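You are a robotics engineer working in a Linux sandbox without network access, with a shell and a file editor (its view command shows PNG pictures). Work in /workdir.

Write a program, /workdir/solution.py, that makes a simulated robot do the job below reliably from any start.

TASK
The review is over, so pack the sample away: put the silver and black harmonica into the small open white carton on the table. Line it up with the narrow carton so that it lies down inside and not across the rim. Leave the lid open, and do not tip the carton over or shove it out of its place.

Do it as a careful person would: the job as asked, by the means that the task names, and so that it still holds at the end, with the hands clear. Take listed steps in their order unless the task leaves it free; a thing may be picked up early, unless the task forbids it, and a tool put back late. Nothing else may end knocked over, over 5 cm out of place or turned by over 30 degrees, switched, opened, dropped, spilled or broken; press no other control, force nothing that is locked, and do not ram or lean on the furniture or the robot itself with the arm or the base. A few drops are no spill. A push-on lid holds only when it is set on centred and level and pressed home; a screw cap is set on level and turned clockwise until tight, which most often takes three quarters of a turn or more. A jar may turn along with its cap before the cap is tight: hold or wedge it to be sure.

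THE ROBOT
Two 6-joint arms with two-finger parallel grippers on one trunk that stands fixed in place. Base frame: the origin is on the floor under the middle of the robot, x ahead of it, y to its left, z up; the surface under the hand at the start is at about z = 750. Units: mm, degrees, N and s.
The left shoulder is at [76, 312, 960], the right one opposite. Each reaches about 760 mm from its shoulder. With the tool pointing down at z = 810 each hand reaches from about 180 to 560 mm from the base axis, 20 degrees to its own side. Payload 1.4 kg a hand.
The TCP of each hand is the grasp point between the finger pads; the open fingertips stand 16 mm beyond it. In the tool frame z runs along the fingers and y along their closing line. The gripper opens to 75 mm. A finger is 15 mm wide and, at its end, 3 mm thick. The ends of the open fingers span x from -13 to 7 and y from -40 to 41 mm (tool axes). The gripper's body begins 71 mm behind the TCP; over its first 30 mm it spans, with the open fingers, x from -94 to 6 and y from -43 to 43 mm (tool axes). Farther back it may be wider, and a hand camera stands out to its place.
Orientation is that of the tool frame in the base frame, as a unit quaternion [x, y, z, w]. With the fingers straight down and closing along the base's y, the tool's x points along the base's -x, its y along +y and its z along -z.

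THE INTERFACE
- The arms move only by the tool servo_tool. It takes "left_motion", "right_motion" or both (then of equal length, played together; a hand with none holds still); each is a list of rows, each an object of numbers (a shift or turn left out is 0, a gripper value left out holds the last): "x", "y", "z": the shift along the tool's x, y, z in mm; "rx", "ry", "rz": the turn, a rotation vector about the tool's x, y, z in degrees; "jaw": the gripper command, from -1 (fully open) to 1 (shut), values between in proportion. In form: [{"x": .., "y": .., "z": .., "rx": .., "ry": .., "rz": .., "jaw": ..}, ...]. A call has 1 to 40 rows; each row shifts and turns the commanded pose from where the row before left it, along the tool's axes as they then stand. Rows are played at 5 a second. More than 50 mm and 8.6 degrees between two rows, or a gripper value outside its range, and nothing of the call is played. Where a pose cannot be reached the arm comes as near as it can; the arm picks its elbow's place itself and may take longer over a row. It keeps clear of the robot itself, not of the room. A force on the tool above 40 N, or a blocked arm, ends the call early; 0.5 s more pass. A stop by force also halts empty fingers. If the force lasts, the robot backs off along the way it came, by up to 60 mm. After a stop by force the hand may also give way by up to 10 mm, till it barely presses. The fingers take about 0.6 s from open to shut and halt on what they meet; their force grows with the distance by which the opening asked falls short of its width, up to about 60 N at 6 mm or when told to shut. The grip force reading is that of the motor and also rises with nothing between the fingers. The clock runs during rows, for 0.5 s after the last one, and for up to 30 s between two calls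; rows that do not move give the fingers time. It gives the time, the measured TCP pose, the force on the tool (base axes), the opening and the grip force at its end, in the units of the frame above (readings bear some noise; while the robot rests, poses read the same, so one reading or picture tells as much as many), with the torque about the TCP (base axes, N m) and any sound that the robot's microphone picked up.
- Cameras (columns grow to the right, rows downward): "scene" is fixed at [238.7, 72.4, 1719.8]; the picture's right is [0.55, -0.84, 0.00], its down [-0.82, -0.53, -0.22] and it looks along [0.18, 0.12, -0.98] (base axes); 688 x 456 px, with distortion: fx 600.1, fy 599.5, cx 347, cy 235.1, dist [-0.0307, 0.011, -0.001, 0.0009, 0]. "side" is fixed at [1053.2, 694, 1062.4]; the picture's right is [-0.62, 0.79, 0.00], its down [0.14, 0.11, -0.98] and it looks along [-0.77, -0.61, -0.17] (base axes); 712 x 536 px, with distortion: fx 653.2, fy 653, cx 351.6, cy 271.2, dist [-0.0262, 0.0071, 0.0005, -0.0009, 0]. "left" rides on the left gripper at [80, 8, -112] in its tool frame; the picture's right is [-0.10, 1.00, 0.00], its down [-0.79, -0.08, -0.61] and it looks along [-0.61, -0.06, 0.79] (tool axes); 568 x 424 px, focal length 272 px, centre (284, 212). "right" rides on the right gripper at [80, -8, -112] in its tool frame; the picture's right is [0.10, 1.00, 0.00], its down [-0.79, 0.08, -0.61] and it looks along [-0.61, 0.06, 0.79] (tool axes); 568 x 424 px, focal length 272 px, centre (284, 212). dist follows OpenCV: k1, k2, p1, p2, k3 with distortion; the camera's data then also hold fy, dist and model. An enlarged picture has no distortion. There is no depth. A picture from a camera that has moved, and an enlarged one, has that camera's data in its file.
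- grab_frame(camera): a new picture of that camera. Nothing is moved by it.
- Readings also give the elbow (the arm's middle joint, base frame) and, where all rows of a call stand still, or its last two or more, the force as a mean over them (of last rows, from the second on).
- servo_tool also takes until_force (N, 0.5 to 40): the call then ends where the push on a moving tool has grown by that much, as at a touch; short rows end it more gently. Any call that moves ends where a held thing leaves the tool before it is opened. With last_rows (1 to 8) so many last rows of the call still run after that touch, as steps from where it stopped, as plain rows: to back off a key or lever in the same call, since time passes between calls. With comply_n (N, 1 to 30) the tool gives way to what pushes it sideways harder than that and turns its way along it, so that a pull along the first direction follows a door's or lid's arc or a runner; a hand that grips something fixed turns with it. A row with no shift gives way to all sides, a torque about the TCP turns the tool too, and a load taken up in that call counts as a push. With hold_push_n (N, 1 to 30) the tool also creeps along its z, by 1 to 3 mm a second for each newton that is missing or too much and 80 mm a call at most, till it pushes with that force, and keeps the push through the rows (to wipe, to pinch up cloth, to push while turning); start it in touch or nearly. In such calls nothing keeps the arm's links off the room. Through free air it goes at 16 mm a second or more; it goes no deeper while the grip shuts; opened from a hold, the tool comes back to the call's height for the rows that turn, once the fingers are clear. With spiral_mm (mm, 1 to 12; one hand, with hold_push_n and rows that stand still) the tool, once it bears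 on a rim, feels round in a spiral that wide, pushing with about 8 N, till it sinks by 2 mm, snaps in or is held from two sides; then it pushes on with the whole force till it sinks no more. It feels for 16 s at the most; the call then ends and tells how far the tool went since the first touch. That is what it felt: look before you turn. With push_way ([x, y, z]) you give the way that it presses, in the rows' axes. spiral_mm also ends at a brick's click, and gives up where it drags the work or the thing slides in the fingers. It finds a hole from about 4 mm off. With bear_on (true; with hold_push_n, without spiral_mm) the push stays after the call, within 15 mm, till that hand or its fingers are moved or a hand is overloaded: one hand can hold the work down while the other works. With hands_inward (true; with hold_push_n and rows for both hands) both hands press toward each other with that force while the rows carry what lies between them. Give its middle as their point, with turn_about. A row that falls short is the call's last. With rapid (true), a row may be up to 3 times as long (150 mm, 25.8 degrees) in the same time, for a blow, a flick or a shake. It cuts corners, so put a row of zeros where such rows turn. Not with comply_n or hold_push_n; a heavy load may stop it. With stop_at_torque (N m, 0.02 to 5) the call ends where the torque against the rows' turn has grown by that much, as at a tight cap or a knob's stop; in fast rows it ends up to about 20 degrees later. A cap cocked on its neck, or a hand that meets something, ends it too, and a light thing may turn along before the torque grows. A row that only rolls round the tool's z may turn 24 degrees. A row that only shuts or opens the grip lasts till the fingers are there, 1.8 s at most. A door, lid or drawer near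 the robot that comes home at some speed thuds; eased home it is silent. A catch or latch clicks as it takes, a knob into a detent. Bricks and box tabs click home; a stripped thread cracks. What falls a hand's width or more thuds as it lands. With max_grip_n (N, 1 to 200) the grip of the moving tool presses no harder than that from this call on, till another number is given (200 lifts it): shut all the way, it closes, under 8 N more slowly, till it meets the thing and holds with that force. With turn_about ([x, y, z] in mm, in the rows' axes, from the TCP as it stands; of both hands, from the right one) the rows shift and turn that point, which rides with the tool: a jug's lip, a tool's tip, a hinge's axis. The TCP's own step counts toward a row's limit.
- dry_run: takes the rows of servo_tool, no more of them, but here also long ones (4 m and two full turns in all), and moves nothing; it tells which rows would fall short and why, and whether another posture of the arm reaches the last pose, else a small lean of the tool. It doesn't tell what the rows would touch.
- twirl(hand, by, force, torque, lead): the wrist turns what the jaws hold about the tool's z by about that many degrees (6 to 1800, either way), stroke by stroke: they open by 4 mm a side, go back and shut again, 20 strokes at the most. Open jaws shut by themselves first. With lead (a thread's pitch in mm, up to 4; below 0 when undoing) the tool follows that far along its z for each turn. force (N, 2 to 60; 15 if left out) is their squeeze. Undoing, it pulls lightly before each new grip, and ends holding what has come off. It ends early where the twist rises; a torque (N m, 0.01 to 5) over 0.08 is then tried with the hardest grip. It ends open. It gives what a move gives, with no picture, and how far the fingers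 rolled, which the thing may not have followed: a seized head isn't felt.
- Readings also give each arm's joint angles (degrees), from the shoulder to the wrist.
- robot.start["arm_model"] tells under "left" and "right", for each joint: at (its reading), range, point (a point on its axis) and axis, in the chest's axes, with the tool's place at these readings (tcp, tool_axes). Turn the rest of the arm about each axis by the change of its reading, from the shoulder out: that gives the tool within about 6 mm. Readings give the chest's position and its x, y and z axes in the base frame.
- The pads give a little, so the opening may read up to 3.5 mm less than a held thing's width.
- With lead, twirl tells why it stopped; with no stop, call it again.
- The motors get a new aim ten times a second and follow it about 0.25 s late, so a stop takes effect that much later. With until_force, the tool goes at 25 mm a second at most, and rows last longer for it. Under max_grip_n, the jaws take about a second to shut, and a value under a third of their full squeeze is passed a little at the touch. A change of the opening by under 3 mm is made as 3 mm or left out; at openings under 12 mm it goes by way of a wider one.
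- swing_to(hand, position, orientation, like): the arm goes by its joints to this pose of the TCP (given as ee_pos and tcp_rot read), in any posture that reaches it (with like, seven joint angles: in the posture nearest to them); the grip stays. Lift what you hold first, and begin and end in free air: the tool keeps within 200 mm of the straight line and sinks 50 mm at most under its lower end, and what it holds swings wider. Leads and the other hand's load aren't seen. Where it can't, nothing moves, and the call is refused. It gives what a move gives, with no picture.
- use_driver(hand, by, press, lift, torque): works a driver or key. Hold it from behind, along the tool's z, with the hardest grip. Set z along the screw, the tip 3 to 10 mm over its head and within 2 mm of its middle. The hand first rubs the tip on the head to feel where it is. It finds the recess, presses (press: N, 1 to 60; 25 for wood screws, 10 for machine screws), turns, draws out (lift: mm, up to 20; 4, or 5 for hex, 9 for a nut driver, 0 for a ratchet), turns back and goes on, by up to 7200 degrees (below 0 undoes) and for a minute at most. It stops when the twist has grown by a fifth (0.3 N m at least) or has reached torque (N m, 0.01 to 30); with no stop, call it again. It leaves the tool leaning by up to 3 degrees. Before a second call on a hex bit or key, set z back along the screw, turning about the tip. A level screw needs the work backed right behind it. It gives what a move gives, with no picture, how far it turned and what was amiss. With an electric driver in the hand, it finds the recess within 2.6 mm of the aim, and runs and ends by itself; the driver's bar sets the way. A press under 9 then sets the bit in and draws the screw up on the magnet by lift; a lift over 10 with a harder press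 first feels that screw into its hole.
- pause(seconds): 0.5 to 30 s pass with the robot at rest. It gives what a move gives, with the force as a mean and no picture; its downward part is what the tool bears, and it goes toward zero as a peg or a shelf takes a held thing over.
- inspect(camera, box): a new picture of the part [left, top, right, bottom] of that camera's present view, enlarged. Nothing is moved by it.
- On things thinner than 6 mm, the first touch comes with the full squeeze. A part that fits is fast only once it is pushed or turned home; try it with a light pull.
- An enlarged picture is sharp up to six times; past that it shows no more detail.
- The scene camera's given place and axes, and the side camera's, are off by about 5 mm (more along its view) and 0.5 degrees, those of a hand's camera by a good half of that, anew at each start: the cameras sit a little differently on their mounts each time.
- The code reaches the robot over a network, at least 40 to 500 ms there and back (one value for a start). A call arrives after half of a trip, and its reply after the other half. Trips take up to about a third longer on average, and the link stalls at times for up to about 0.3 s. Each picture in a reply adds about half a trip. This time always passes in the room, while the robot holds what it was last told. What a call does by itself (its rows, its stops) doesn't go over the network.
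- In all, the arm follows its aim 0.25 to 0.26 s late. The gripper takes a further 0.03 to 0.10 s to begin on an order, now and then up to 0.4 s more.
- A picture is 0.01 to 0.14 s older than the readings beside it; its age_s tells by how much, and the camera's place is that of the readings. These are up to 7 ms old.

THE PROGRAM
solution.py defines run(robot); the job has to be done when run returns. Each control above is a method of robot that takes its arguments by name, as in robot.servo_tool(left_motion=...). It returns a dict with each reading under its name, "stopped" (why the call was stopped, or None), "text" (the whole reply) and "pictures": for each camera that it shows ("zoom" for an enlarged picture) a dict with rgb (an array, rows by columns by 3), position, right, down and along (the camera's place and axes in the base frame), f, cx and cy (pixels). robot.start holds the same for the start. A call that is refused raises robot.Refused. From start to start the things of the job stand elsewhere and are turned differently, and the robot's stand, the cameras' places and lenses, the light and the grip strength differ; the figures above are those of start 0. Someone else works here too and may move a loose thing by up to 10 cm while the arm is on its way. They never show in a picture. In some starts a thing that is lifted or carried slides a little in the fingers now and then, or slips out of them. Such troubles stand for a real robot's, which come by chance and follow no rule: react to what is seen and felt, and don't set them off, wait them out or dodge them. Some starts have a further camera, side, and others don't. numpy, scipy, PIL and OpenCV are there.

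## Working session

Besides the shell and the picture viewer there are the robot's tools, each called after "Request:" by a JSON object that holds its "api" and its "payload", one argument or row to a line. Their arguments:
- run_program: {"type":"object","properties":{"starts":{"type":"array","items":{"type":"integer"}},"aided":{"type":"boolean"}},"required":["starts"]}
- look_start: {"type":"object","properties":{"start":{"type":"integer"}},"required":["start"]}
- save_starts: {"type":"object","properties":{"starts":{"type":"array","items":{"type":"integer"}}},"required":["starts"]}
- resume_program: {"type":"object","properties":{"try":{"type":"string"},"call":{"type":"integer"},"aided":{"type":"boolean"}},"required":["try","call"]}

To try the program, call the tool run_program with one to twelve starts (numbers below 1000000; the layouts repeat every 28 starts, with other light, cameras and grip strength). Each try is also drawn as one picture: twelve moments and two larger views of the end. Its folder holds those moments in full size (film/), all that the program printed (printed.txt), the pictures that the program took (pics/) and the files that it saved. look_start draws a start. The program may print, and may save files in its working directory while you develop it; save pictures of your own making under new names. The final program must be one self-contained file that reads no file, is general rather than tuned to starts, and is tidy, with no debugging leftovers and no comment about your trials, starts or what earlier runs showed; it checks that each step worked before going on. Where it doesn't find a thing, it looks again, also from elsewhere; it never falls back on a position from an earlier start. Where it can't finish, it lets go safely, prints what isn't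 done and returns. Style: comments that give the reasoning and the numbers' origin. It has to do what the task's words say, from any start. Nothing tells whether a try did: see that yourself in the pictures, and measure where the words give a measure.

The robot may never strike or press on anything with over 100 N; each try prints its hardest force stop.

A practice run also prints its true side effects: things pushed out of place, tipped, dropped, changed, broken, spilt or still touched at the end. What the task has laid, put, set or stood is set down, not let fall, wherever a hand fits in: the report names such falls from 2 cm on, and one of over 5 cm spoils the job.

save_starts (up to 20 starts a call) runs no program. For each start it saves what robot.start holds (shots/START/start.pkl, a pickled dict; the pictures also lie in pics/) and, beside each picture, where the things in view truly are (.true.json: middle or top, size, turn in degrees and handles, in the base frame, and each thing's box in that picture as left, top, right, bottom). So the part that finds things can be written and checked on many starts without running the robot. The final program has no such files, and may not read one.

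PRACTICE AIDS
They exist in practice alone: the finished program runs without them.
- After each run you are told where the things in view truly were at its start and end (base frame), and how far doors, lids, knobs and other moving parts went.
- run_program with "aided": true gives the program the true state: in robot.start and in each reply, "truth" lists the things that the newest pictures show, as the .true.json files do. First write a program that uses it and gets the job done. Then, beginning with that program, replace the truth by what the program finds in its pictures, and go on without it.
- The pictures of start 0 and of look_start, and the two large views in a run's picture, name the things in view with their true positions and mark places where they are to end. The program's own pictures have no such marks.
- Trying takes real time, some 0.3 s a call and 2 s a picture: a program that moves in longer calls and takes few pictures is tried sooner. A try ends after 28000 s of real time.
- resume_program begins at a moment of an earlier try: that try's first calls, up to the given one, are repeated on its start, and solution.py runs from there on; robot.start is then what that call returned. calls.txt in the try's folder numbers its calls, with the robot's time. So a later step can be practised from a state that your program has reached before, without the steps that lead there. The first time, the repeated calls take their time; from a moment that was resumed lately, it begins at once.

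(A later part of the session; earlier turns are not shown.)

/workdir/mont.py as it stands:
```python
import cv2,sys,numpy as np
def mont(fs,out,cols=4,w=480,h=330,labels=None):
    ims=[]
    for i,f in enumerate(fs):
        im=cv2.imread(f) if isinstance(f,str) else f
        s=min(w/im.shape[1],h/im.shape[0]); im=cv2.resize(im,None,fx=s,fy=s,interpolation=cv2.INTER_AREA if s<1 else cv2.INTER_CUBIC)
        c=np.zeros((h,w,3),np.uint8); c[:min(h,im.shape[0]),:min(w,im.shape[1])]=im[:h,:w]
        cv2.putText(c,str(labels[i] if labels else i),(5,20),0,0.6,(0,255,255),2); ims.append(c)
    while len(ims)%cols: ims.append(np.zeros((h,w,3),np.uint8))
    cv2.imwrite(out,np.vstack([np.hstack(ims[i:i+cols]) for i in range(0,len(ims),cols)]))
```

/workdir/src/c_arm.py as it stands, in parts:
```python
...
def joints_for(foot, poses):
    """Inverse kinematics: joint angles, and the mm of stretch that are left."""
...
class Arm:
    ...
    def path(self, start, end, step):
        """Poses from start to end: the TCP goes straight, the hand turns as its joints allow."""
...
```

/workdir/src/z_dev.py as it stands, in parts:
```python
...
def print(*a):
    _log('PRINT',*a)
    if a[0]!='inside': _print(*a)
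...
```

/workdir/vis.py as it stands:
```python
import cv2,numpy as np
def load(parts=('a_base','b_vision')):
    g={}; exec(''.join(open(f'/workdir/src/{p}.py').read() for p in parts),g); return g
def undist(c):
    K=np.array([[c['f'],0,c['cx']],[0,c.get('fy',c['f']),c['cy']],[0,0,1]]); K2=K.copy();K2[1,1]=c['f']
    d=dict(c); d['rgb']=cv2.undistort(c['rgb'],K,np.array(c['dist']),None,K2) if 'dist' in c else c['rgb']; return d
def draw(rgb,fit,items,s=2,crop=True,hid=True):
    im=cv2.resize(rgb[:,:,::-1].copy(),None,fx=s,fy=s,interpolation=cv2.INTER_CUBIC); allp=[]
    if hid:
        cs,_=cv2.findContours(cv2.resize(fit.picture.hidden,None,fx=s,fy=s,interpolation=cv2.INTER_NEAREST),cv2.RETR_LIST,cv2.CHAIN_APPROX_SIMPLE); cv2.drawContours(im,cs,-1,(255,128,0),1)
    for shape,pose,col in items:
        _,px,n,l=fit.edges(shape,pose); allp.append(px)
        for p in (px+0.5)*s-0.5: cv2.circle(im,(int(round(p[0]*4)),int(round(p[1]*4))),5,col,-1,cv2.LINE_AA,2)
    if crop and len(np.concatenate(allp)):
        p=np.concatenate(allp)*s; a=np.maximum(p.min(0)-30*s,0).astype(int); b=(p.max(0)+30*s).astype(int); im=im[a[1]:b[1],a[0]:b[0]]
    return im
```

```bash
cd /workdir && cat src/d_job.py
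```

```text
# ------------------------------------------------------- finding the things

# Uncertainty of a guess, as Fitter.fit takes it. A fixed camera is good to 0.5 degrees
# and takes heights from the table; a hand's camera is up to 6 degrees off.
FROM_AFAR = np.array([8, 8, 7, 0.7, 0.7, 5])
FIRST_LOOK = np.array([12, 12, 7, 4, 4, 4])
NEXT_LOOK = np.array([5, 4, 4, 2, 2, 2])

# Least share of its edges that a thing must show. Chance fits in a search reach 0.8 for the
# harmonica and 0.7 for the larger carton. Once a thing's place is known, less will do.
HARMONICA_FOUND, CARTON_FOUND, STILL_THERE = 0.86, 0.75, 0.55


class Thing:
    def __init__(self, shape, pose):
        self.shape, self.pose = shape, pose


class Carton(Thing):
    def clearances(self, tools, points):
        """Distance from each panel of these points that ride on the tool."""
        return self.shape.clearances(apply(np.linalg.inv(self.pose) @ tools, points))

    def encloses(self, harmonica):
        """Whether the harmonica is clear of the rim, as far as pictures tell (2.5 mm)."""
        corners = apply(np.linalg.inv(self.pose) @ harmonica.pose, harmonica.shape.corners)
        return bool(np.all(abs(corners[:, :2]) < CARTON[:2] / 2 - WALL + 2.5))


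def colours_on_top(picture, pose, half_length, half_width):
    """Colours of an oblong at the level of the harmonica's top: rows run along it."""
    x, y = np.meshgrid(np.arange(-half_length, half_length + 1), np.arange(-half_width, half_width + 1))
    return sample(picture.colour, picture.project(apply(pose, np.dstack([x, y, np.full(x.shape, 12.0)]))))


def fit_standing(picture, guess, spread):
    # The comb is the only red part, so red against green shows its edges alone.
    return Fitter(picture, picture.colour[..., 2:] - picture.colour[..., 1:2]).fit(STANDING, guess, spread)


def identify_harmonica(picture, guess, spread):
    """The harmonica near a guess for it lying, be it lying or standing on its edge; or None."""
    pose, support = fit_standing(picture, shift((STANDING.height - LYING.height) / 2 * Z) @ guess, spread)
    # The comb is a stripe 0.2 redder than the steel on both sides of it. A cover varies by 0.06.
    _, green, red = colours_on_top(picture, pose, 45, 8).mean(axis=1).T
    redness = red - green
    if support > 0.65 and redness[6:-6].mean() - max(redness[:2].mean(), redness[-2:].mean()) > 0.08:
        return Thing(STANDING, pose)
    pose, support = Fitter(picture, picture.plain_contrast()).fit(LYING, guess, spread)
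    return Thing(LYING, pose) if support > HARMONICA_FOUND else None


def find_harmonica(view, close_up, spread):
    """The harmonica on the table, or None."""
    # Either way up it covers 17 mm of width. Steel that mirrors a lamp is as light as the cloth.
    for x, y, yaw in patches(view, (97, 17), 12, 14, (-1.8, 0.1)):
        guess = on_table(x, y, yaw, LYING.height / 2)
        found = identify_harmonica(close_up(guess), guess, spread)
        if found:
            return Thing(found.shape, on_table(*found.pose[:2, 3], yaw_of(found.pose), found.shape.height / 2))
    return None


def find_carton(view, close_up, spread):
    """The carton, and the harmonica if that shows inside it; or None for either."""
    for x, y, yaw in patches(view, (CARTON[0], 88), 8, 35, (-0.8, 0.4)):
        # Carton and open lid make one patch, 88 mm wide, with its middle 18 mm toward the lid.
        guesses = [on_table(x, y, yaw + flip) @ shift(18 * Y) for flip in (0, 180)]
        picture = close_up(guesses[0])
        fitter = Fitter(picture, picture.plain_contrast())
        fits = [fitter.fit(CartonShape(angle), guess, spread) for guess in guesses for angle in (110, 140)]
        shape, pose, support = fit_lid(fitter, max(fits, key=lambda fit: fit[1])[0], spread / 2)
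        if support > CARTON_FOUND:
            carton = Carton(shape, on_table(*pose[:2, 3], yaw_of(pose)))
            inside = look_inside(picture, pose)
            if inside:
                inside.pose = carton.pose @ np.linalg.inv(pose) @ inside.pose
            return carton, inside if inside and carton.encloses(inside) else None
    return None, None


def fit_lid(fitter, pose, spread):
    """Shape, pose and support of the carton with the lid angle that fits best."""
    shapes = [CartonShape(angle) for angle in range(90, 151, 5)]
    poses = [fitter.refine(shape, pose, pose, spread) for shape in shapes]
    return max(zip(shapes, poses, map(fitter.support, shapes, poses)), key=lambda fit: fit[2])


def look_inside(picture, carton_pose):
    """The harmonica, if it shows in the carton."""
    guess = carton_pose @ shift((FLOOR + LYING.height / 2) * Z)
    # Log brightness varies by under 0.8 over the bare floor; steel and shadow give over 1.3.
    if np.ptp(np.percentile(colours_on_top(picture, guess, 54, 16)[..., 0], (5, 95))) < 0.9:
        return None
    return identify_harmonica(picture, guess, [12, 6, 1, 2, 2, 4])


def follow_harmonica(picture, guess, spread):
    """Pose and support of the lying harmonica close up, where its inner edges would mislead."""
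    return Fitter(picture, picture.silhouette_contrast(guess)).fit(LYING, guess, spread)


# ------------------------------------------------------------------ planning

OPEN = 41.0   # gap round the harmonica: 6.5 mm to spare on each side
TIPS = 5.5    # fingertips over its underside: deep enough to bear a slide of 10 mm
CARRY = 40.0  # height of its underside on the way, kept low in case it slips
CROSS = 47.0  # and over the wall: 20 mm to spare for a slide and the arm's sag


def grip_pose(along, pitch, roll, tips):
    """The tool in the harmonica's frame.

    The fingertips are along mm from its middle and tips mm over its underside. The fingers
    point ahead by pitch and aside by roll, which lets the short arm reach farther.
    """
    place = np.stack(np.broadcast_arrays(along, 0, tips - HARMONICA[2] / 2), -1)
    return shift(place) @ turn(X, roll) @ turn(Y, 180 - pitch) @ shift(-TIP)


def squared(held):
    """The grip for a harmonica held at this pose, without its slight cocking between the pads."""
    lengthwise = held[:3, 0]
    pitch = np.degrees(np.arctan2(lengthwise[2], -lengthwise[0]))
    along, _, height = apply(np.linalg.inv(held), TIP[None])[0]
    return grip_pose(along, pitch, 0, height + HARMONICA[2] / 2)


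def lowest(tools, points):
    """Height over the table of the lowest of these points that ride on the tool."""
    return apply(tools, points)[..., 2].min(axis=-1) - TABLE_Z


def rise_for_room(tool, gap):
    """How much higher the tool, in the carton's frame, must be to open this wide between the walls."""
    thickness = (CARTON[1] - 2 * WALL - gap) / 2
    depth = (thickness - TIP_THICKNESS) / TAPER * -tool[2, 2]
    return CARTON[2] - depth - apply(tool, TIP[None])[0, 2]


def plan_seat(arm, grip, carton):
    """Cost and pose, in the carton's frame, of the best way to set the harmonica in.

    Level and in the middle is best. For reach it may lie 10 of the spare 17 mm off the
    middle, or touch down with one end first.
    """
    along, flip, tilt, roll = grid((-10, -5, 0, 5, 10), (0, 180), (-9, -6, -3, 0, 3, 6, 9), (-5, 0, 5))
    height = FLOOR + HARMONICA[2] / 2 + HARMONICA[0] / 2 * abs(np.sin(np.radians(tilt)))
    seats = shift(np.column_stack([along, 0 * along, height])) @ turn(Z, flip) @ turn(X, roll) @ turn(Y, tilt)
    tools = carton.pose @ seats @ grip
    cost = (along / 7) ** 2 + (tilt / 3.5) ** 2 + (roll / 3) ** 2
    cost += np.maximum(arm.strain(tools), arm.strain(shift(CARRY * Z) @ tools))
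    cost += (np.maximum(25 - lowest(tools, CAMERA_BOX), 0) / 8) ** 2
    best = np.argsort(cost)[:20]
    flap = carton.clearances(tools[best], hand_points(34))[:, -1]
    cost[best] += (np.maximum(14 - flap, 0) / 3) ** 2
    best = best[cost[best].argmin()]
    return cost[best], seats[best]


def plan_grasp(arm, harmonica, carton):
    """Cost, the harmonica's pose with x the way the hand faces, and the tool in that frame."""
    options = []
    for along, pitch in itertools.product((-20, -10, 0, 10), range(0, 46, 5)):
        # The grip is surest in the middle. Less pitch leaves the camera more room.
        cost = (along / 10) ** 2 + (pitch / 40) ** 2 + plan_seat(arm, grip_pose(along, pitch, 0, TIPS), carton)[0]
        flip, roll = grid((0, 180), range(-27, 28, 3))
        # The lower of the open fingertips stays over the cloth.
        tips = np.maximum(TIPS, 0.5 + (OPEN / 2 + 1.5) * abs(np.sin(np.radians(roll))))
        poses, grasps = harmonica @ turn(Z, flip), grip_pose(along, pitch, roll, tips)
        tools = poses @ grasps
        cost = cost + (roll / 10) ** 2 + np.maximum(arm.strain(tools), arm.strain(shift(CARRY * Z) @ tools))
        cost += (np.maximum(20 - lowest(tools, CAMERA_BOX), 0) / 6) ** 2
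        cost += (np.maximum(10 - carton.clearances(tools, hand_points(OPEN)).min(axis=1), 0) / 2) ** 2
        options += zip(cost, poses, grasps)
    return min(options, key=lambda option: option[0])


# ------------------------------------------------------------------- the job

def flat(pose):
    """The pose with its tilt taken out."""
    return shift(pose[:3, 3]) @ turn(Z, yaw_of(pose))


class Job:
    def __init__(self, robot):
        self.robot = robot
        self.arms = [Arm(robot, name) for name in ("left", "right")]
        self.carton = self.harmonica = None
        self.held = None    # the harmonica in the tool frame
        self.origin = None  # the tool's pose where the harmonica was picked up

    # Looking

    def views(self):
        """Views of the table, each with a way to get a close-up and its spread."""
        for camera in ("scene", "side"):
            if camera in self.robot.start["pictures"]:
                yield (take_picture(self.robot, camera),
                       lambda pose: take_picture(self.robot, camera, pose[:3, 3]), FROM_AFAR)
        for arm, turned in itertools.product(self.arms, (35, 5)):
            # From 250 mm up and turned inward, the wide hand camera sees half the table.
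            inward = -np.sign(arm.foot[1]) * turned
            arm.move(shift(arm.foot + [0, 0, 10]) @ turn(Z, inward) @ shift(400 * X) @ turn(Y, 180), step=35)
            picture = arm.look()
            arm.park()
            yield picture, lambda pose: picture, FIRST_LOOK

    def survey(self):
        """Find the carton and the harmonica."""
        for arm in sorted(self.arms, key=lambda arm: arm is not self.arm):
            arm.park()
        carton = harmonica = None
        for view, close_up, spread in self.views():
            if not carton:
                carton, inside = find_carton(view, close_up, spread)
                harmonica = inside or harmonica
            if carton:
                view.hide(apply(carton.pose, carton.shape.points), 0)
            harmonica = harmonica or find_harmonica(view, close_up, spread)
            if carton and harmonica:
                self.carton, self.harmonica = carton, harmonica
                return
        raise Setback(f"the {'harmonica' if carton else 'carton'} is not to be seen")

    def see_harmonica(self, spread=NEXT_LOOK):
        """Bring the pose of the harmonica up to date, and return it without tilt."""
        harmonica, picture = self.harmonica, self.arm.look()
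        if harmonica.shape is LYING:
            harmonica.pose, support = follow_harmonica(picture, harmonica.pose, spread)
        else:
            harmonica.pose, support = fit_standing(picture, harmonica.pose, spread)
        # Close up, the hand's shadow may swallow a part of the outline.
        if support < (STILL_THERE if spread is FIRST_LOOK else 0.4):
            raise Setback("the harmonica is no longer where it was seen")
        return flat(harmonica.pose)

    def see_carton(self, spread=NEXT_LOOK, also_hide=None):
        """Bring the carton's pose, and with it the hand's skew, up to date."""
        picture = self.arm.look()
        picture.hide(apply(self.arm.pose @ self.held, LYING.corners), 8)
        if also_hide is not None:
            picture.hide(apply(also_hide, LYING.corners), 8)
        pose, support = Fitter(picture, picture.plain_contrast()).fit(self.carton.shape, self.carton.pose, spread)
        if support < STILL_THERE:
            raise Setback("the carton is no longer where it was seen")
        self.carton.pose = self.arm.level(pose, yaw_of(self.carton.pose) if spread is NEXT_LOOK else yaw_of(pose))
        return self.carton.pose

    def holding(self):
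        # The pads give by up to 3.5 mm; cocked between them, the harmonica is wider.
        return 17 < self.arm.gap < 35

    def see_load(self):
        """Bring the harmonica's pose in the hand up to date; it may have slid."""
        if not self.holding():
            raise Setback("the harmonica has left the fingers")
        tool = self.arm.pose
        pose, support = follow_harmonica(self.arm.look(), tool @ self.held, [6, 1.5, 3, 5, 6, 1.5])
        if support > 0.35:
            self.held = np.linalg.inv(tool) @ pose
        if apply(squared(self.held), TIP[None])[0, 2] > 4.5:
            raise Setback("the harmonica has slid to the fingertips")

    # Moving

    def descend(self, frame, tool, see, limits):
        """Lower the hand to a pose in a frame that see() renews; returns the miss in that frame.

        Friction repeats only while the way does. So a stop 11 mm short tells how far the
        joints trail, and a miss is mended by coming down anew.
        """
        arm = self.arm
        for tries_left in (2, 1, 0):
            target = frame @ tool
            arm.move(shift(11 * Z) @ target, step=6)
            if (arm.pose - target)[2, 3] > 1.5:
                arm.move(target, step=4, touching=True)
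            if (arm.pose - target)[2, 3] > limits[1][2] + 1:
                arm.move(shift(-3.5 * Z) @ target, step=4, touching=True)
            frame = see()
            miss = apply(np.linalg.inv(frame) @ arm.pose, TIP[None])[0] - apply(tool, TIP[None])[0]
            if np.all((miss > limits[0]) & (miss < limits[1])) or not tries_left:
                return miss
            arm.move(shift(26 * Z) @ frame @ tool, step=8)

    def choose_arm(self, rise=0.0):
        """Choose the arm and its pose, in the harmonica's frame, for a grip that much higher."""
        plans = [(*plan_grasp(arm, shift(rise * Z) @ self.harmonica.pose, self.carton), arm) for arm in self.arms]
        cost, pose, grasp, self.arm = min(plans, key=lambda plan: plan[0])
        if not np.isfinite(cost):
            raise Setback("neither arm reaches both the harmonica and the carton")
        self.harmonica.pose = shift(-rise * Z) @ pose
        return grasp

    def approach(self, tool):
        """Stop 90 mm back for a first look, then 26 mm over a pose in the harmonica's frame."""
        self.arm.move(self.harmonica.pose @ tool @ shift(-90 * Z), step=35, gap=OPEN)
        self.arm.move(shift(26 * Z) @ self.see_harmonica(FIRST_LOOK) @ tool, step=12)

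    def lay_flat(self):
        """Roll the harmonica off its edge with the shut fingertips on its top, away from the wall."""
        grasp = self.choose_arm(rise=20)
        touch = shift(STANDING.height / 2 * Z - apply(grasp, TIP[None])[0]) @ grasp
        inside = self.carton.encloses(self.harmonica)
        outward = np.sign((self.harmonica.pose - self.carton.pose)[:3, 3] @ self.harmonica.pose[:3, 1])
        self.approach(touch)
        frame = self.see_harmonica()
        self.arm.move(frame @ shift(10 * Z) @ touch, step=4, gap=0)
        # The arm gives about 1 mm for each newton. The harmonica tips after some 10 mm.
        for across in (0, -18 * outward if inside else 18 * outward):
            self.arm.move(frame @ shift([0, across, -5]) @ touch, step=4, touching=True)

    def pick(self):
        grasp = self.choose_arm()
        arm = self.arm
        self.approach(grasp)
        miss = self.descend(self.see_harmonica(), grasp, self.see_harmonica, limits=((-10, -3, -4), (10, 3, 2.5)))
        if np.any(abs(miss) > (16, 5, 6)):
            raise Setback("the fingers do not get down beside the harmonica")
        self.origin = arm.pose
        # Closing centres the harmonica and turns it into line, and rolls it half way to the pads.
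        found = np.linalg.inv(arm.pose) @ self.harmonica.pose
        square = np.linalg.inv(squared(found))
        self.held = square @ turn(X, step_between(square, found)[3] / 2)
        arm.set_gap(0, max_grip_n=40)
        if not self.holding():
            raise Setback("the fingers did not close on the harmonica")
        arm.loaded = True
        arm.move(shift(CARRY * Z) @ arm.pose, step=12)
        self.see_load()

    def carry(self, target):
        """Move the load level, and higher only where the carton stands in the way."""
        arm = self.arm
        load = apply(self.held, np.array([(x, y, -10.5) for x in range(-51, 52, 6) for y in (-14, 14)]))
        points = np.concatenate([hand_points(arm.gap), load])
        for rise in (0, 15, 30, 50):
            start, end = shift(rise * Z) @ arm.pose, shift(rise * Z) @ target
            if np.all(self.carton.clearances(arm.path(start, end, 8), points) > (5, 5, 5, 5, 10, 10)):
                break
        if rise:
            arm.move(start, step=12)
            arm.move(end, step=18)
        arm.move(target, step=18)

    def plan_place(self):
        """The tool's pose, in the carton's frame, that seats the harmonica."""
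        cost, seat = plan_seat(self.arm, squared(self.held), self.carton)
        if not np.isfinite(cost):
            raise Setback("the carton is out of reach with this grip")
        return seat @ squared(self.held)

    def place(self):
        arm, carton = self.arm, self.carton
        # First from the open side and a little behind, where the load hides none of the carton.
        seated = self.plan_place()
        behind = -15 * np.sign(seated[1, 1])
        self.carry(carton.pose @ shift([behind, 70, CROSS - FLOOR]) @ seated)
        self.see_load()
        self.see_carton(FIRST_LOOK)
        seated = self.plan_place()
        self.carry(carton.pose @ shift((CROSS - FLOOR) * Z) @ seated)
        # Then down in two steps: to just over the rim, and as far as the fingers can still open.
        arm.move(self.see_carton() @ shift((CARTON[2] - FLOOR + 2) * Z) @ seated, step=6)
        seated = shift(max(rise_for_room(seated, self.release_gap() + 1.5), -1) * Z) @ seated
        # A harmonica that has slid down meets the floor early; on the rim it holds the tips above that.
        early = CARTON[2] - 2 - apply(seated, TIP[None])[0, 2]
        miss = self.descend(self.see_carton(), seated, self.see_carton, limits=((-8, -3.5, -3), (8, 3.5, early)))
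        if miss[2] > early or not carton.encloses(Thing(LYING, arm.pose @ self.held)):
            raise Setback("the harmonica does not go down into the carton")

    def release_gap(self):
        # The jaws make no change under 3 mm, and may end 0.8 mm short.
        return max(self.arm.gap, HARMONICA[1]) + 3.6

    def release(self):
        """Let go inside the carton. Fingers that bear on both walls would lift it."""
        arm = self.arm
        for _ in range(3):
            gap, down, standing = self.release_gap(), arm.pose, self.carton.pose
            arm.set_gap(gap)
            arm.loaded = False
            if arm.gap > gap - 1.3:
                arm.move(shift(14 * Z) @ down, step=5)
                risen = (arm.pose - down)[2, 3]
                self.carton.pose = shift(risen / 2 * Z) @ standing  # half way, to favour neither answer
                if (self.see_carton(also_hide=down @ self.held) - standing)[2, 3] < risen / 2:
                    self.held = None
                    return
                self.carton.pose = standing
                arm.move(down, step=5, touching=True)
            # Higher up the fingers are thinner between the walls.
            arm.set_gap(0, max_grip_n=15)
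            arm.loaded = True
            arm.move(shift(4 * Z) @ arm.pose, touching=True)
        raise Setback("the fingers have no room to open")

    def let_go(self):
        """Set the harmonica, if it is still held, down where it came from."""
        arm = self.arm
        if self.held is not None and self.holding():
            arm.move(shift(max(self.origin[2, 3] + CARRY - arm.pose[2, 3], 0) * Z) @ arm.pose, step=8)
            self.carry(shift(CARRY * Z) @ self.origin)
            arm.move(self.origin, step=6, touching=True)
            arm.set_gap(OPEN)
        self.held, arm.loaded = None, False


def run(robot):
    job = Job(robot)
    trouble = None
    for attempts_left in range(6, -1, -1):
        try:
            job.let_go()
            job.survey()
            if job.harmonica.shape is STANDING:
                trouble = "it stands on its edge"
                if attempts_left:
                    job.lay_flat()
            elif job.carton.encloses(job.harmonica):
                print("The harmonica lies in the carton.")
                return
            elif attempts_left:
                job.pick()
                job.place()
                job.release()
        except (Setback, robot.Refused) as setback:
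            trouble = setback
            print(f"Starting again: {setback}.")
    print(f"Not done: the harmonica does not lie in the carton ({trouble}).")
```

```bash
cd /workdir && ls runs runs/018 runs/018/* | head -70; cat summ.py lg.sh ed.py show.py; cat t_fing.py | head -30
```

```text
runs:
003_start0
004_start0
004_start1
005_start2
005_start3
006_start0
007_start0
008_start0
008_start1
008_start11
009_start12
009_start13
009_start2
009_start3
009_start4
009_start5
010_start3
011_start12
011_start13
011_start16
011_start2
011_start4
011_start5
012_start7
013_start100
014_start101
014_start102
014_start103
014_start104
014_start105
014_start106
014_start107
014_start108
014_start109
014_start110
014_start111
014_start113
015_start35
016_start119
016_start38
016_start63
016_start66
016_start91
017_start35
018_start35
import sys,re,glob
for d in sorted(glob.glob(f'/workdir/runs/{sys.argv[1]}_start*'),key=lambda s:int(s.split('start')[1])):
    out=[]; last=''
    for l in open(d+'/log.txt'):
        l=re.sub(r' +',' ',l.strip()).replace('[ ','[')
        m=re.search(r'fit\d+ (\w+) \S+ sup (\S+)',l)
        if m and m[1] not in('find_carton',): out.append(('S' if ' S sup' in l else '')+{'look_inside':'in','find_harmonica':'F','see_harmonica':'h','see_load':'l','see_carton':'c'}.get(m[1],m[1])+m[2][1:])
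        elif l.startswith('LID'): out.append('LID'+l.split()[1]+':'+l.split()[3][1:])
        elif l.startswith('plan') and 'inf' not in l: t=l.split(); out.append(f"{t[1][0].upper()}{t[3]}(p{t[-3]} r{t[-1]})")
        elif l.startswith('DESCEND'): out.append('miss'+l[13:])
        elif 'set_gap' in l: t=l.split(); out.append(f'g{t[2]}>{t[4]}')
        elif l.startswith('RELEASE'): out.append('REL room '+re.search(r'room (\S+)',l)[1]+' '+re.search(r'harm (\[.*?\])',l)[1])
        elif l.startswith('PROBE'): out.append('probe'+l.split()[-1])
        elif l.startswith('PRINT inside'): out.append('in('+l[13:]+')')
        elif l.startswith(('SETBACK','STOP','Traceback')): out.append('!!'+l[:70]+'!!')
        elif l.startswith('PRINT') and 'Starting' not in l: out.append('=> '+l[6:30])
    print(d.split('start')[1],' '.join(out)[:1100])
#!/bin/bash
# lg.sh run from_pattern n
awk -v pat="$2" -v n="$3" '$0~pat&&!p{p=1} p&&n-->0{print}' /workdir/runs/$1/log.txt | grep -v -E "^left_|^right_|find_carton|^$" | sed -E 's/ rot \[[^]]*\]//; s/ short 0//; s/ F \[[^]]*\]//; s/ skew.*//; s/\.0([],yt ])/\1/g; s/ +/ /g; s/\[ /[/g; s/ (left|right) to / /; s/see_//' | cut -c1-170
def sub(f,*pairs):
    s=open(f).read()
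    for a,b in pairs:
        assert s.count(a)==1,(f,a,s.count(a)); s=s.replace(a,b)
    open(f,'w').write(s)
def cut(f,a,b,new):
    s=open(f).read(); i=s.index(a); j=s.index(b,i) if b else len(s)
    open(f,'w').write(s[:i]+new+s[j:])
import pickle,sys,numpy as np,cv2
from vis import *
from mont import mont
globals().update(load())
def getfits(run):
    P,F=pickle.load(open(f'/workdir/runs/{run}/fits.pkl','rb'))
    for p in P: p['data']['rgb']=cv2.imdecode(p['data']['rgb'],1)
    return P,F
def picof(P,f):
    p=P[f['pic']]; pic=Picture(p['data']); pic.eye,pic.axes=p['eye'],p['axes']; pic.hidden=cv2.imdecode(f['hidden'],0); pic.rgb=p['data']['rgb']; return pic
def shapeof(f): return STANDING if f.get('standing') else LYING if f['lid'] is None else CartonShape(f['lid'])
def render(P,f,crop=True):
    pic=picof(P,f); F=Fitter(pic,pic.plain_contrast())
    return draw(pic.rgb,F,[(shapeof(f),f['pose'],(0,0,255))],2,crop=crop)
if __name__=='__main__':
    ims=[];lab=[]
    for a in sys.argv[1:]:
        run,ids=a.split(':'); P,F=getfits(run)
        for i in ids.split(','):
            crop=not i.endswith('f'); i=int(i.rstrip('f')); ims.append(render(P,F[i],crop)); lab.append(f"{run[3:]}:{i} {F[i]['sup']:.2f}")
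    mont(ims,'/workdir/pics/m0.png',cols=min(4,len(ims)),w=400,h=330,labels=lab)
from show import *
for _f in ("a_base","b_vision","c_arm","d_job"): exec(open(f"/workdir/src/{_f}.py").read())
import show; show.Picture=Picture
import glob,os
np.set_printoptions(precision=1,suppress=True,linewidth=200)
def rawpics(run):
    P,F=getfits(run); out=[]; seen=set()
    for f in F:
        if f['who'] in('see_harmonica','see_load','see_carton') and f['pic'] not in seen:
            seen.add(f['pic']); p=P[f['pic']]; pic=Picture(p['data']); pic.rgb=p['data']['rgb']
            skew=(np.linalg.inv(pic.axes)@p['axes']).T
            tool=f['tool'].copy(); tool[:3,:3]=skew.T@tool[:3,:3]
            out.append((pic,tool,f['gap'],f['who']))
    return out
if __name__=='__main__':
    ims=[]
    for run in ('014_start105','014_start110','014_start102'):
        pic,tool,gap,_=rawpics(run)[1]
        e=camera_error(pic,tool,gap); print(e); pic.eye=pic.eye+tool[:3,:3]@e
        k=5; x0,y0=195,160
        im=cv2.resize(pic.rgb[y0:y0+110,x0:x0+180],None,fx=k,fy=k,interpolation=cv2.INTER_CUBIC)
        im=np.clip(255*(im/255.)**0.6,0,255).astype(np.uint8)
        for s in(-1,1):
            for p in pic.project(apply(tool,finger_points(gap,s))):
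                cv2.circle(im,tuple(((p-[x0,y0]+0.5)*k).astype(int)),2,(255,0,0),-1)
        ims.append(im)
    cv2.imwrite('/workdir/pics/m0.png',np.vstack(ims[:2])[...,::-1])ls: cannot access 'runs/018': No such file or directory
ls: cannot access 'runs/018/*': No such file or directory
```

```bash
cd /workdir && ls runs/018_start35 && grep -n -v -E "find_carton|^$" runs/018_start35/log.txt | sed -E 's/ rot \[[^]]*\]//; s/ short 0//; s/\.0([],yt ])/\1/g; s/ +/ /g; s/\[ /[/g; s/see_//' | cut -c1-210 | sed -n '18,75p'
```

```text
calls.txt
film
film.png
fits.pkl
log.txt
moves.pkl
pics
printed.txt
solution.py
22:[15] fit9 load H sup 0.75 at [600. 123.7 806.7] yaw -88.6 d [-0.1 0. 0.3 -2.6 0.8 0.4] H[599, 130, 800]y-91t1 C[550, -53, 765]y-26t0
23:seat [-5. 0. 17.8] tips [0.6 0. -3.5] pitch 27 cock [-0. 0. 0. -6.8 -0. 0.4]
24:[16] t28 carry left to [560.1 13.7 827.6] miss [-0.8 1.7 1.4] gap 28.4 F [6.3, -4.5, -1.4] skew [0. 0. 0.] cam [-4. -1.7 3.6]
25:[17] fit10 load H sup 0.73 at [560.7 14.9 816.3] yaw -25.9 d [-0.3 0. 1.1 -1.1 2.2 0.2] H[561, 25, 806]y-28t4 C[550, -53, 765]y-26t0
26:[18] fit11 carton 140 sup 0.95 at [554.9 -68.9 765.9] yaw -24.1 d [9.3 -6.6 14.9 -3.6 -3.8 1.6] H[561, 25, 806]y-28t4 C[550, -53, 765]y-26t0
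27:seat [0. 0. 15.2] tips [1.1 0. -4.6] pitch 29 cock [-0. 0.2 0. -7.9 -0. 0.3]
28:[19] t30 _c left to [561.8 -39.8 832.1] miss [-4. 1.2 -1. ] gap 28.4 F [-6.7, 5.7, -1.5] skew [4.9 1.9 0.1] cam [-4. -1.7 3.6]
29:[20] set_gap 45 -> 45.5 f 0.0
30:DROP 25 H[563, -11, 765]y-18t90 C[549, -51, 765]y-25t0
31:SETBACK dropped on purpose
32:PRINT Starting again: dropped on purpose.
33:[22] t34 park left to [558.4 -38.5 881. ] miss [-1.9 1.4 -0.3] gap 45.5 F [-1, 2, -2.1] skew [4.9 1.9 0.1] cam [-4. -1.7 3.6]
34:[23] t38 park left to [260. 321.1 1000.1] miss [-5. 1.3 -0.4] gap 75.1 F [3, 0.1, 1] skew [4.9 1.9 0.1] cam [-4. -1.7 3.6]
39:LID 140 sup 0.96 at [548. -56.8 748.9] yaw -24.6
40:[26] fit16 fit_standing S sup 0.40 at [498.5 -637.9 763.4] yaw 102.8 d [1.8 -9. -1.4 -0. 0. -5.2] H[563, -11, 765]y-18t90 C[549, -51, 765]y-25t0
41:[26] fit17 find_harmonica H sup 0.52 at [491.5 -653. 768.4] yaw 94.5 d [-10.5 2.4 6.9 0. -0.1 -13.5] H[563, -11, 765]y-18t90 C[549, -51, 765]y-25t0
42:[27] fit18 fit_standing S sup 0.91 at [560.5 -16. 765. ] yaw 162.5 d [5.1 -0.6 0.2 0. 0. 0.5] H[563, -11, 765]y-18t90 C[549, -51, 765]y-25t0
43:plan left cost 4.1 yaw -17 tips [0. 0. -3.2] pitch 30 roll -18
44:plan right cost 8.1 yaw -17 tips [-10. 0. -5.] pitch 45 roll -9
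45:[28] t46 approach left to [524.6 26.2 869.1] miss [1.7 0.3 0.4] gap 40.9 F [-5.1, 2.1, 0.3] skew [4.9 1.9 0.1] cam [-4. -1.7 3.6]
46:[29] fit19 fit_standing S sup 0.86 at [566.8 -18.7 768.2] yaw -16.7 d [6.8 -0.7 3.5 -0.3 0.3 0.8] H[563, -11, 765]y-18t90 C[549, -51, 765]y-25t0
47:[30] t49 approach left to [566.5 -13. 824.5] miss [0.6 -2. 0.7] gap 40.9 F [-5.9, 4.2, 0.6] skew [4.9 1.9 0.1] cam [-4. -1.7 3.6]
48:[31] fit20 fit_standing S sup 0.85 at [565.7 -20.8 770.8] yaw -16.6 d [-0.5 -2.4 2.6 0.4 -0.2 0.1] H[563, -11, 765]y-18t90 C[549, -51, 765]y-25t0
49:[32] t52 lay_flat left to [565.3 -15.1 811.1] miss [-2.7 1. -2.9] gap 0 F [0.1, -0.6, 1.4] skew [4.9 1.9 0.1] cam [-4. -1.7 3.6]
50:[33] t53 lay_flat left to [565.3 -15.1 796.1] miss [-1. 0.9 -1.6] gap 0 F [1.7, -0.5, 1] skew [4.9 1.9 0.1] cam [-4. -1.7 3.6]
51:[34] t55 lay_flat left to [570.5 2.2 796.1] miss [-3. -2.3 -5.1] gap 0 F [4.8, -2, -1.5] skew [4.9 1.9 0.1] cam [-4. -1.7 3.6]
52:[35] t58 park left to [567.5 -0.1 881. ] miss [-0.9 -0.4 -5.8] gap 0 F [6.2, -3, -2.1] skew [4.9 1.9 0.1] cam [-4. -1.7 3.6]
53:[36] t61 park left to [260. 321.1 1000.1] miss [-0.7 -1.1 2.3] gap 74.8 F [0.5, 0, -2.2] skew [4.9 1.9 0.1] cam [-4. -1.7 3.6]
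58:LID 140 sup 0.91 at [536.9 -111.4 741.2] yaw 11.2
59:[39] fit25 fit_standing S sup 0.90 at [563.7 -35.5 764.9] yaw 148.7 d [2.9 -1.1 0.2 -0. -0. -1.3] H[566, -31, 765]y-31t90 C[535, -103, 765]y11t0
60:plan left cost 4.7 yaw -31 tips [0. 0. -5.] pitch 45 roll 0
61:plan right cost 1.5 yaw -31 tips [0. 0. -5.] pitch 25 roll 9
62:[40] t69 approach right to [522.8 -28.8 876.3] miss [-1.8 1.5 -0.6] gap 40.9 F [-5.6, -3.9, -0.5] skew [0. 0. 0.] cam [0. 0. 0.]
63:[41] fit26 fit_standing S sup 0.88 at [576.7 -15.6 770.8] yaw -32.6 d [0.7 23.8 6.1 0.6 -0.1 -1.4] H[566, -31, 765]y-31t90 C[535, -103, 765]y11t0
64:[42] t72 approach right to [574.9 -17.7 827.8] short 3 miss [3.8 0.6 7.1] gap 40.9 F [-13.3, -7.8, -0.3] skew [0. 0. 0.] cam [0.7 -2.2 -1.3]
65:[43] fit27 fit_standing S sup 0.18 at [577.4 -16. 771.2] yaw -32.4 d [0.8 0.1 0.4 -0. 0. 0.2] H[566, -44, 765]y-2t173 C[527, -128, 765]y-7t0
66:SETBACK the harmonica is no longer where it was seen
67:PRINT Starting again: the harmonica is no longer where it was seen.
68:[44] t74 park right to [576. -18.6 881. ] short 11 miss [-4.1 -2.3 -6.8] gap 40.9 F [1.3, 0.5, -2.3] skew [0. 0. 0.] cam [0.7 -2.2 -1.3]
69:[45] t78 park right to [260. -320.9 1000.1] miss [3. 0.6 11.4] gap 75.1 F [4.3, 0.5, 2.5] skew [0. 0. 0.] cam [0.7 -2.2 -1.3]
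74:LID 140 sup 0.92 at [527.5 -135.7 743.1] yaw -6.1
75:[48] fit32 fit_standing S sup 0.49 at [560.7 -44.7 762.5] yaw 0.2 d [-1.8 7.8 -2.2 -0. 0. 0.2] H[564, -47, 761]y0t180 C[527, -128, 765]y-7t0
76:[48] fit33 find_harmonica H sup 0.99 at [564.3 -54.6 756.8] yaw 0.3 d [1.8 -2.1 -4.7 -0.1 0.1 0.3] H[564, -47, 761]y0t180 C[527, -128, 765]y-7t0
77:plan left cost 3.3 yaw 0 tips [-10. 0. -5.] pitch 45 roll 0
78:plan right cost 0.5 yaw 0 tips [0. 0. -5.] pitch 25 roll 0
79:[49] t86 approach right to [525.8 -54.8 855.5] miss [-5.3 -3.7 -9.8] gap 40.9 F [-4.4, -3, 0.5] skew [0. 0. 0.] cam [0.7 -2.2 -1.3]
80:[50] fit34 harmonica H sup 0.95 at [575.2 -30.8 765.9] yaw 0.7 d [11. 23.7 4.4 2. -2.6 0.4] H[564, -47, 761]y0t180 C[527, -128, 765]y-7t0
81:[51] t89 approach right to [574.8 -30.8 804.3] miss [14.3 6.9 34.9] gap 40.9 F [0.8, -0.8, 7.5] skew [0. 0. 0.] cam [0.7 -2.2 -1.3]
82:[52] fit35 harmonica H sup 0.18 at [575.5 -36.2 765.5] yaw 0.2 d [0.2 -5.4 -0.2 0.2 -0. -0.4] H[565, -46, 761]y0t178 C[527, -128, 765]y-7t0
83:SETBACK the harmonica is no longer where it was seen
84:PRINT Starting again: the harmonica is no longer where it was seen.
85: STOP stopped in row 5 (right hand): the force on the tool passed its limit at 40 N (the readings are from after the stop); the commanded pose is now the measured one clock: 91.4
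86:left_ee_pos: [260.1, 320.2, 1003.2]
87:left_tcp_rot: [0, 0.999, -0.039, 0.018]
88:left_contact_force: [0.3, -0.6, 0.6]
89:left_moment: [0.02, 0, 0]
90:left_finger_gap: 74.8
91:left_grasp_force: 0.1
```

```bash
cd /workdir && sed -n '38,60p' runs/018_start35/calls.txt | cut -c1-260; ls runs/018_start35/film | head -30; python3 - <<'E'
import pickle,numpy as np
np.set_printoptions(precision=1,suppress=True,linewidth=200)
M=pickle.load(open('/workdir/runs/018_start35/moves.pkl','rb'))
for m in M:
    if m['arm']=='right': print(m['who'],'aim',m['aim'],'c',m['c'],'q',m['q'],m['miss'])
E
```

```text
38 62.2 s inspect
39 64.7 s inspect
40 68.9 s servo_tool
41 69.0 s inspect
42 71.8 s servo_tool
43 71.9 s inspect
44 74.2 s servo_tool
45 78.0 s servo_tool
46 78.2 s inspect
47 78.9 s inspect
48 81.3 s inspect
49 85.6 s servo_tool
50 85.7 s inspect
51 88.8 s servo_tool
52 89.0 s inspect
53 91.4 s servo_tool
54 93.3 s servo_tool
55 96.9 s servo_tool
56 97.1 s inspect
57 97.8 s inspect
58 100.2 s inspect
59 104.5 s servo_tool
60 104.6 s inspect
00_0s.png
01_13s.png
02_18s.png
03_30s.png
04_46s.png
05_52s.png
06_65s.png
07_72s.png
08_86s.png
09_97s.png
10_104s.png
11_111s.png
park aim [ -4.9  -5.8 105.6  80.3  -0.   -4.9] c [ -5.1  -6.7 105.9  80.5   0.4  -5.2] q [ -4.8  -6.4 106.2  79.9   0.6  -4.8] [-1.5 -1.1 -0.8]
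approach aim [32.  50.  57.5 53.  18.3 62.1] c [32.2 50.9 57.1 52.8 18.2 62.3] q [32.1 49.4 58.8 52.  17.9 62.1] [-1.8  1.5 -0.6]
approach aim [30.2 71.2 28.  61.1 18.1 61.7] c [29.9 71.4 29.1 60.2 18.4 61.3] q [30.1 69.3 30.6 58.8 18.1 61.3] [3.8 0.6 7.1]
park aim [30.1 65.3 28.  65.4 18.1 61.3] c [29.9 65.  26.5 66.8 18.4 61.3] q [30.1 66.4 26.9 67.1 18.1 61.3] [-4.1 -2.3 -6.8]
park aim [ -4.9  -5.8 105.6  80.3  -0.   -4.9] c [ -5.1  -7.1 105.3  81.   -0.4  -4.9] q [ -4.4  -6.  103.   81.9   0.5  -4.2] [ 3.   0.6 11.4]
approach aim [29.4 49.9 62.2 45.7 11.8 26.7] c [29.4 52.  61.6 46.4 12.1 26.9] q [29.3 51.1 61.9 47.1 11.9 26.7] [-5.3 -3.7 -9.8]
approach aim [29.  73.8 28.  55.8 11.6 26.1] c [28.4 73.3 27.  56.3 10.5 25.4] q [28.6 71.2 26.5 54.9 10.4 25.7] [14.3  6.9 34.9]
park aim [28.6 65.6 28.  59.  10.4 25.7] c [28.7 70.6 29.1 63.9 10.6 25.9] q [28.7 70.6 29.1 63.9 10.6 25.9] [-29.7 -16.2 -57.6]
park aim [28.7 64.4 28.  71.1 10.6 25.9] c [28.6 63.4 28.6 72.5 10.7 25.8] q [28.6 62.5 29.7 71.4 10.5 25.8] [-3.3 -2.7  9.1]
park aim [ -4.9  -5.8 105.6  80.3  -0.   -4.9] c [ -5.1  -6.  106.2  81.4   0.1  -5.3] q [ -5.8  -6.5 105.8  80.3  -0.4  -6.3] [-1.9 -2.8  1.5]
approach aim [28.2 48.2 65.5 42.7  9.1 26.9] c [28.8 50.3 65.2 42.5  9.5 27.5] q [28.5 48.2 65.8 41.9  9.2 26.9] [ 0.7  2.8 -0.6]
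approach aim [28.4 74.1 28.  54.2  9.  26.7] c [29.1 74.5 28.3 54.   9.4 27.2] q [28.7 72.5 29.8 52.6  9.1 26.8] [2.1 4.7 8.3]
park aim [28.7 65.3 28.  61.6  9.1 26.8] c [28.7 68.  27.4 65.9  9.1 26.8] q [28.7 68.  27.4 65.9  9.1 26.8] [-17.6 -10.  -26.4]
```

```bash
cd /workdir && python3 show.py 018_start35:26f,27f,34f,35f && echo ok
```

```text
ok
```

View /workdir/pics/m0.png

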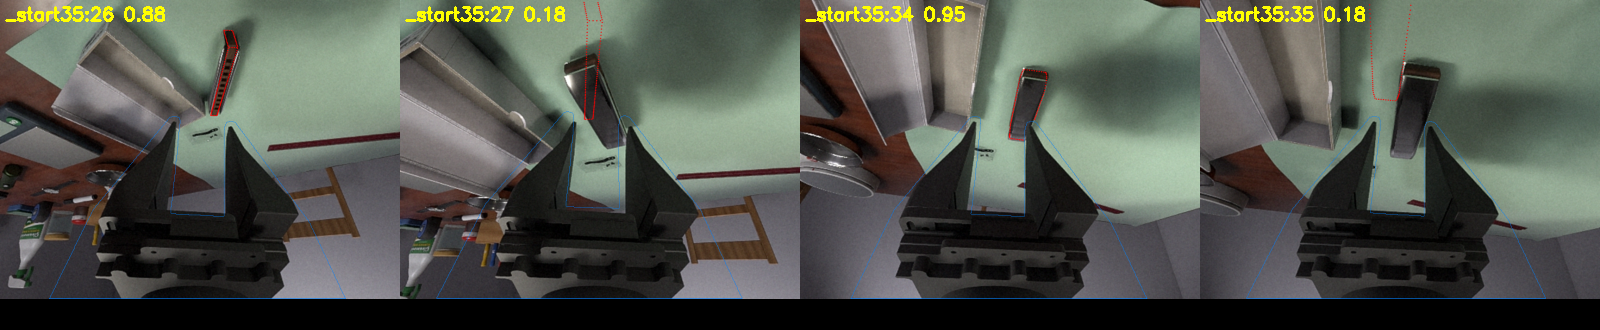

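View /workdir/runs/018_start35/film/07_72s.png

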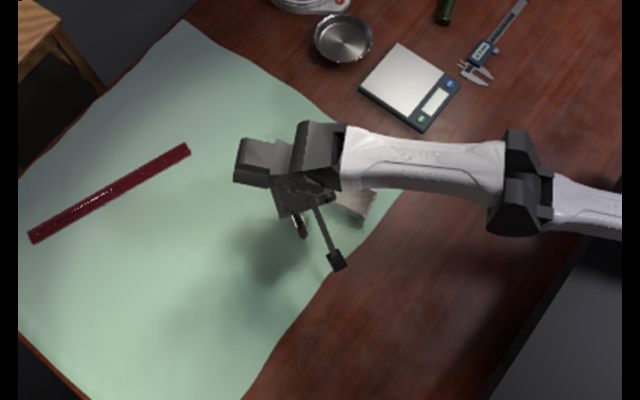

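```bash
cd /workdir && cat > t_err.py <<'E'
from t_fing import *
import sys
rows=[]
for d in sorted(glob.glob('/workdir/runs/01[1-9]_start*')+glob.glob('/workdir/runs/0[2-9]*_start*')):
    run=os.path.basename(d)
    try: P,F=pickle.load(open(d+'/fits.pkl','rb'))
    except Exception as e: continue
    try: M=pickle.load(open(d+'/moves.pkl','rb'))
    except Exception: continue
    for f in F:
        if f['who'] not in('see_harmonica','see_carton') or f['sup']<0.6 or not f['truth']: continue
        T={t['name']:t for t in f['truth']}
        n='harmonica' if f['who']=='see_harmonica' else 'carton'
        if n not in T: continue
        c=np.array(T[n]['centre'],float); p=f['pose'][:3,3].copy()
        if n=='carton': c[2]=751
        pic=P[f['pic']]; skew=(np.linalg.inv(np.array([pic['data'][k] for k in('right','down','along')]))@pic['axes']).T
        tool=f['tool'].copy(); tool[:3,:3]=skew.T@tool[:3,:3]
        best=None
        for name,foot in(('left',np.array([60,307,960.])),('right',np.array([60,-307,960.]))):
            q,st=joints_for(foot,tool)
            for m in M:
                if m['arm']==name:
                    e=abs(m['q']-q).max()
                    if best is None or e<best[0]: best=(e,name,m['q'])
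        rows.append((run,n[0],best[1],best[0],best[2],p-c,np.linalg.norm(p-tool[:3,3])))
rows.sort(key=lambda r:r[4][2])
for r in rows[:45]: print(r[0][4:],r[1],r[2],f'{r[3]:.0f}',r[4],r[5],f'{r[6]:.0f}')
el=np.array([r[4][2] for r in rows]); er=np.array([np.linalg.norm(r[5]) for r in rows])
for a in range(25,100,8):
    k=(el>=a)&(el<a+8)
    if k.any(): print(a,k.sum(),np.median(er[k]).round(1),er[k].max().round(1))
E
python3 t_err.py
```

```text
start102 c left 3 [-45.8  72.4  39.2  26.  -13.6 -15.5] [-1.  -2.4  2.5] 52
start102 c left 3 [-45.8  72.4  39.2  26.  -13.6 -15.5] [-0.2 -0.7  2.2] 36
start102 c left 6 [-45.8  72.4  39.2  26.  -13.6 -15.5] [ 0.2 -1.2  4.2] 48
start106 c left 4 [-45.7  71.5  40.1  25.5 -14.  -14.8] [ 5.3 -6.6  2.1] 94
start100 c left 2 [-30.6  70.3  40.6  30.   -3.7   2. ] [ 4.4 -6.7  4.7] 34
start100 c left 2 [-30.6  70.3  40.6  30.   -3.7   2. ] [ 3.4 -6.5  4.2] 34
start100 c left 4 [-30.6  70.3  40.6  30.   -3.7   2. ] [ 6.3 -7.1  5.6] 48
start102 c left 1 [-45.8  71.2  41.2  26.3 -12.9 -15.4] [-0.9 -1.9  1.6] 68
start106 c left 1 [-45.7  71.6  41.6  22.9 -13.3 -14. ] [ 5.2 -2.8  2.2] 58
start106 c left 4 [-45.7  71.6  41.6  22.9 -13.3 -14. ] [ 5.1 -2.   2.3] 34
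start106 c left 1 [-45.5  72.   42.1  22.7 -13.5 -14.9] [ 4.9 -1.7  3.1] 46
start100 c left 1 [-30.5  69.4  42.3  30.7  -3.8   2.3] [ 5.3 -4.6  3.6] 56
start106 c left 2 [-45.7  73.4  42.3  20.9 -13.9 -14. ] [ 5.  -2.6  2.5] 36
start106 c left 2 [-45.7  73.4  42.3  20.9 -13.9 -14. ] [ 4.3 -2.5  2.3] 36
start4 c left 2 [-34.2  70.4  43.6  25.5  -3.8  -7.4] [ 2.2 -0.7  1.8] 40
start4 c left 3 [-34.2  70.4  43.6  25.5  -3.8  -7.4] [ 1.5 -0.6  1.9] 40
start4 h left 1 [-9.6 68.9 44.4 37.2 36.8 57.2] [ 0.8 -4.8  1.9] 43
start4 c left 1 [-34.4  70.5  44.5  23.1  -4.1  -7.8] [ 0.3 -0.3  1.6] 40
start16 c left 2 [-30.8  68.2  44.8  27.8  -3.8   1.7] [ 3.9 -6.4  4.6] 51
start16 c left 2 [-30.8  68.2  44.8  27.8  -3.8   1.7] [ 1.9 -5.1  5.1] 30
start16 c left 3 [-30.8  68.2  44.8  27.8  -3.8   1.7] [ 3.2 -6.7  6.2] 47
start4 c left 2 [-34.4  68.3  44.9  27.   -3.6  -7.2] [ 0.3 -1.8  2.4] 65
start4 c left 1 [-34.4  68.3  44.9  27.   -3.6  -7.2] [ 0.9 -4.2  1.7] 61
start91 h left 1 [-14.2  66.3  44.9  53.   28.2  82.5] [  1.1 -10.1   2.6] 36
start108 h left 1 [-12.7  71.9  45.   45.4  42.3  73.1] [ 3.4 -1.  -4.8] 19
start107 h left 1 [-12.3  66.9  45.1  51.6  32.6  77.4] [ 4.6 -8.6 -0.8] 36
start106 h left 1 [-18.5  67.1  45.5  42.   39.8  66.4] [ 0.4 -6.4  1.8] 46
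start35 h left 1 [-14.4  65.2  45.7  51.1  26.9  72.2] [ 0.7 -8.1  5.1] 39
start100 c left 3 [-30.6  66.7  45.8  29.5  -3.4   1.9] [ 5.  -7.6  3.2] 78
start16 h left 1 [-6.8 70.  46.4 41.4 33.9 86.6] [  5.8 -10.1   1.8] 14
start35 h left 1 [-14.5  65.3  46.7  49.9  26.6  71.7] [ 0.7 -7.9  5.6] 34
start16 c left 1 [-31.2  66.7  46.8  28.5  -4.2   1.5] [ 0.6 -8.4  4.7] 62
start13 h right 2 [ 27.9  70.1  46.8  28.1 -27.7 -60.5] [ 4.2  6.4 -0.9] 17
start13 h right 2 [ 28.2  68.4  47.   29.7 -27.5 -59.9] [ 3.4  8.3 -1.8] 39
start108 h left 1 [-12.8  70.9  47.1  44.3  42.4  73. ] [ 3.7 -1.7 -4.9] 20
start35 h left 1 [-14.5  64.7  47.2  50.3  26.7  71.8] [ 0.6 -8.1  4.9] 37
start108 h left 1 [-12.3  67.   47.5  48.   42.5  73.5] [ 1.7 -1.8 -4.3] 47
start107 h left 1 [-12.4  68.4  47.6  48.5  32.9  79. ] [ 4.8 -6.  -0.1] 12
start104 h left 1 [-13.1  67.2  47.6  46.3  42.   71.9] [-0.9 -7.2 -0.9] 41
start105 c left 4 [-36.8  63.5  47.7  34.4  -7.2 -13.4] [ 4.8 -4.7 -0.4] 72
start105 c left 3 [-36.8  63.5  47.7  34.4  -7.2 -13.4] [ 3.7 -5.1  1.1] 54
start106 h left 1 [-18.6  70.   47.7  37.1  39.5  66.4] [ 0.2 -6.2  2.2] 21
start16 h left 1 [-6.8 66.3 48.1 42.2 33.8 85.7] [  8.2 -10.9  -0.3] 41
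start100 h left 1 [-7.1 69.3 48.2 38.6 33.7 85.8] [  5.7 -12.    0.2] 15
start4 h left 1 [-8.1 67.5 48.3 37.8 41.9 77.7] [-0.7 -6.7  0.7] 42
33 7 8.5 11.0
41 44 7.2 17.0
49 78 8.8 18.6
57 52 10.1 22.3
65 23 10.6 25.1
73 10 12.0 15.7
81 6 2.7 13.2
89 1 10.6 10.6
```

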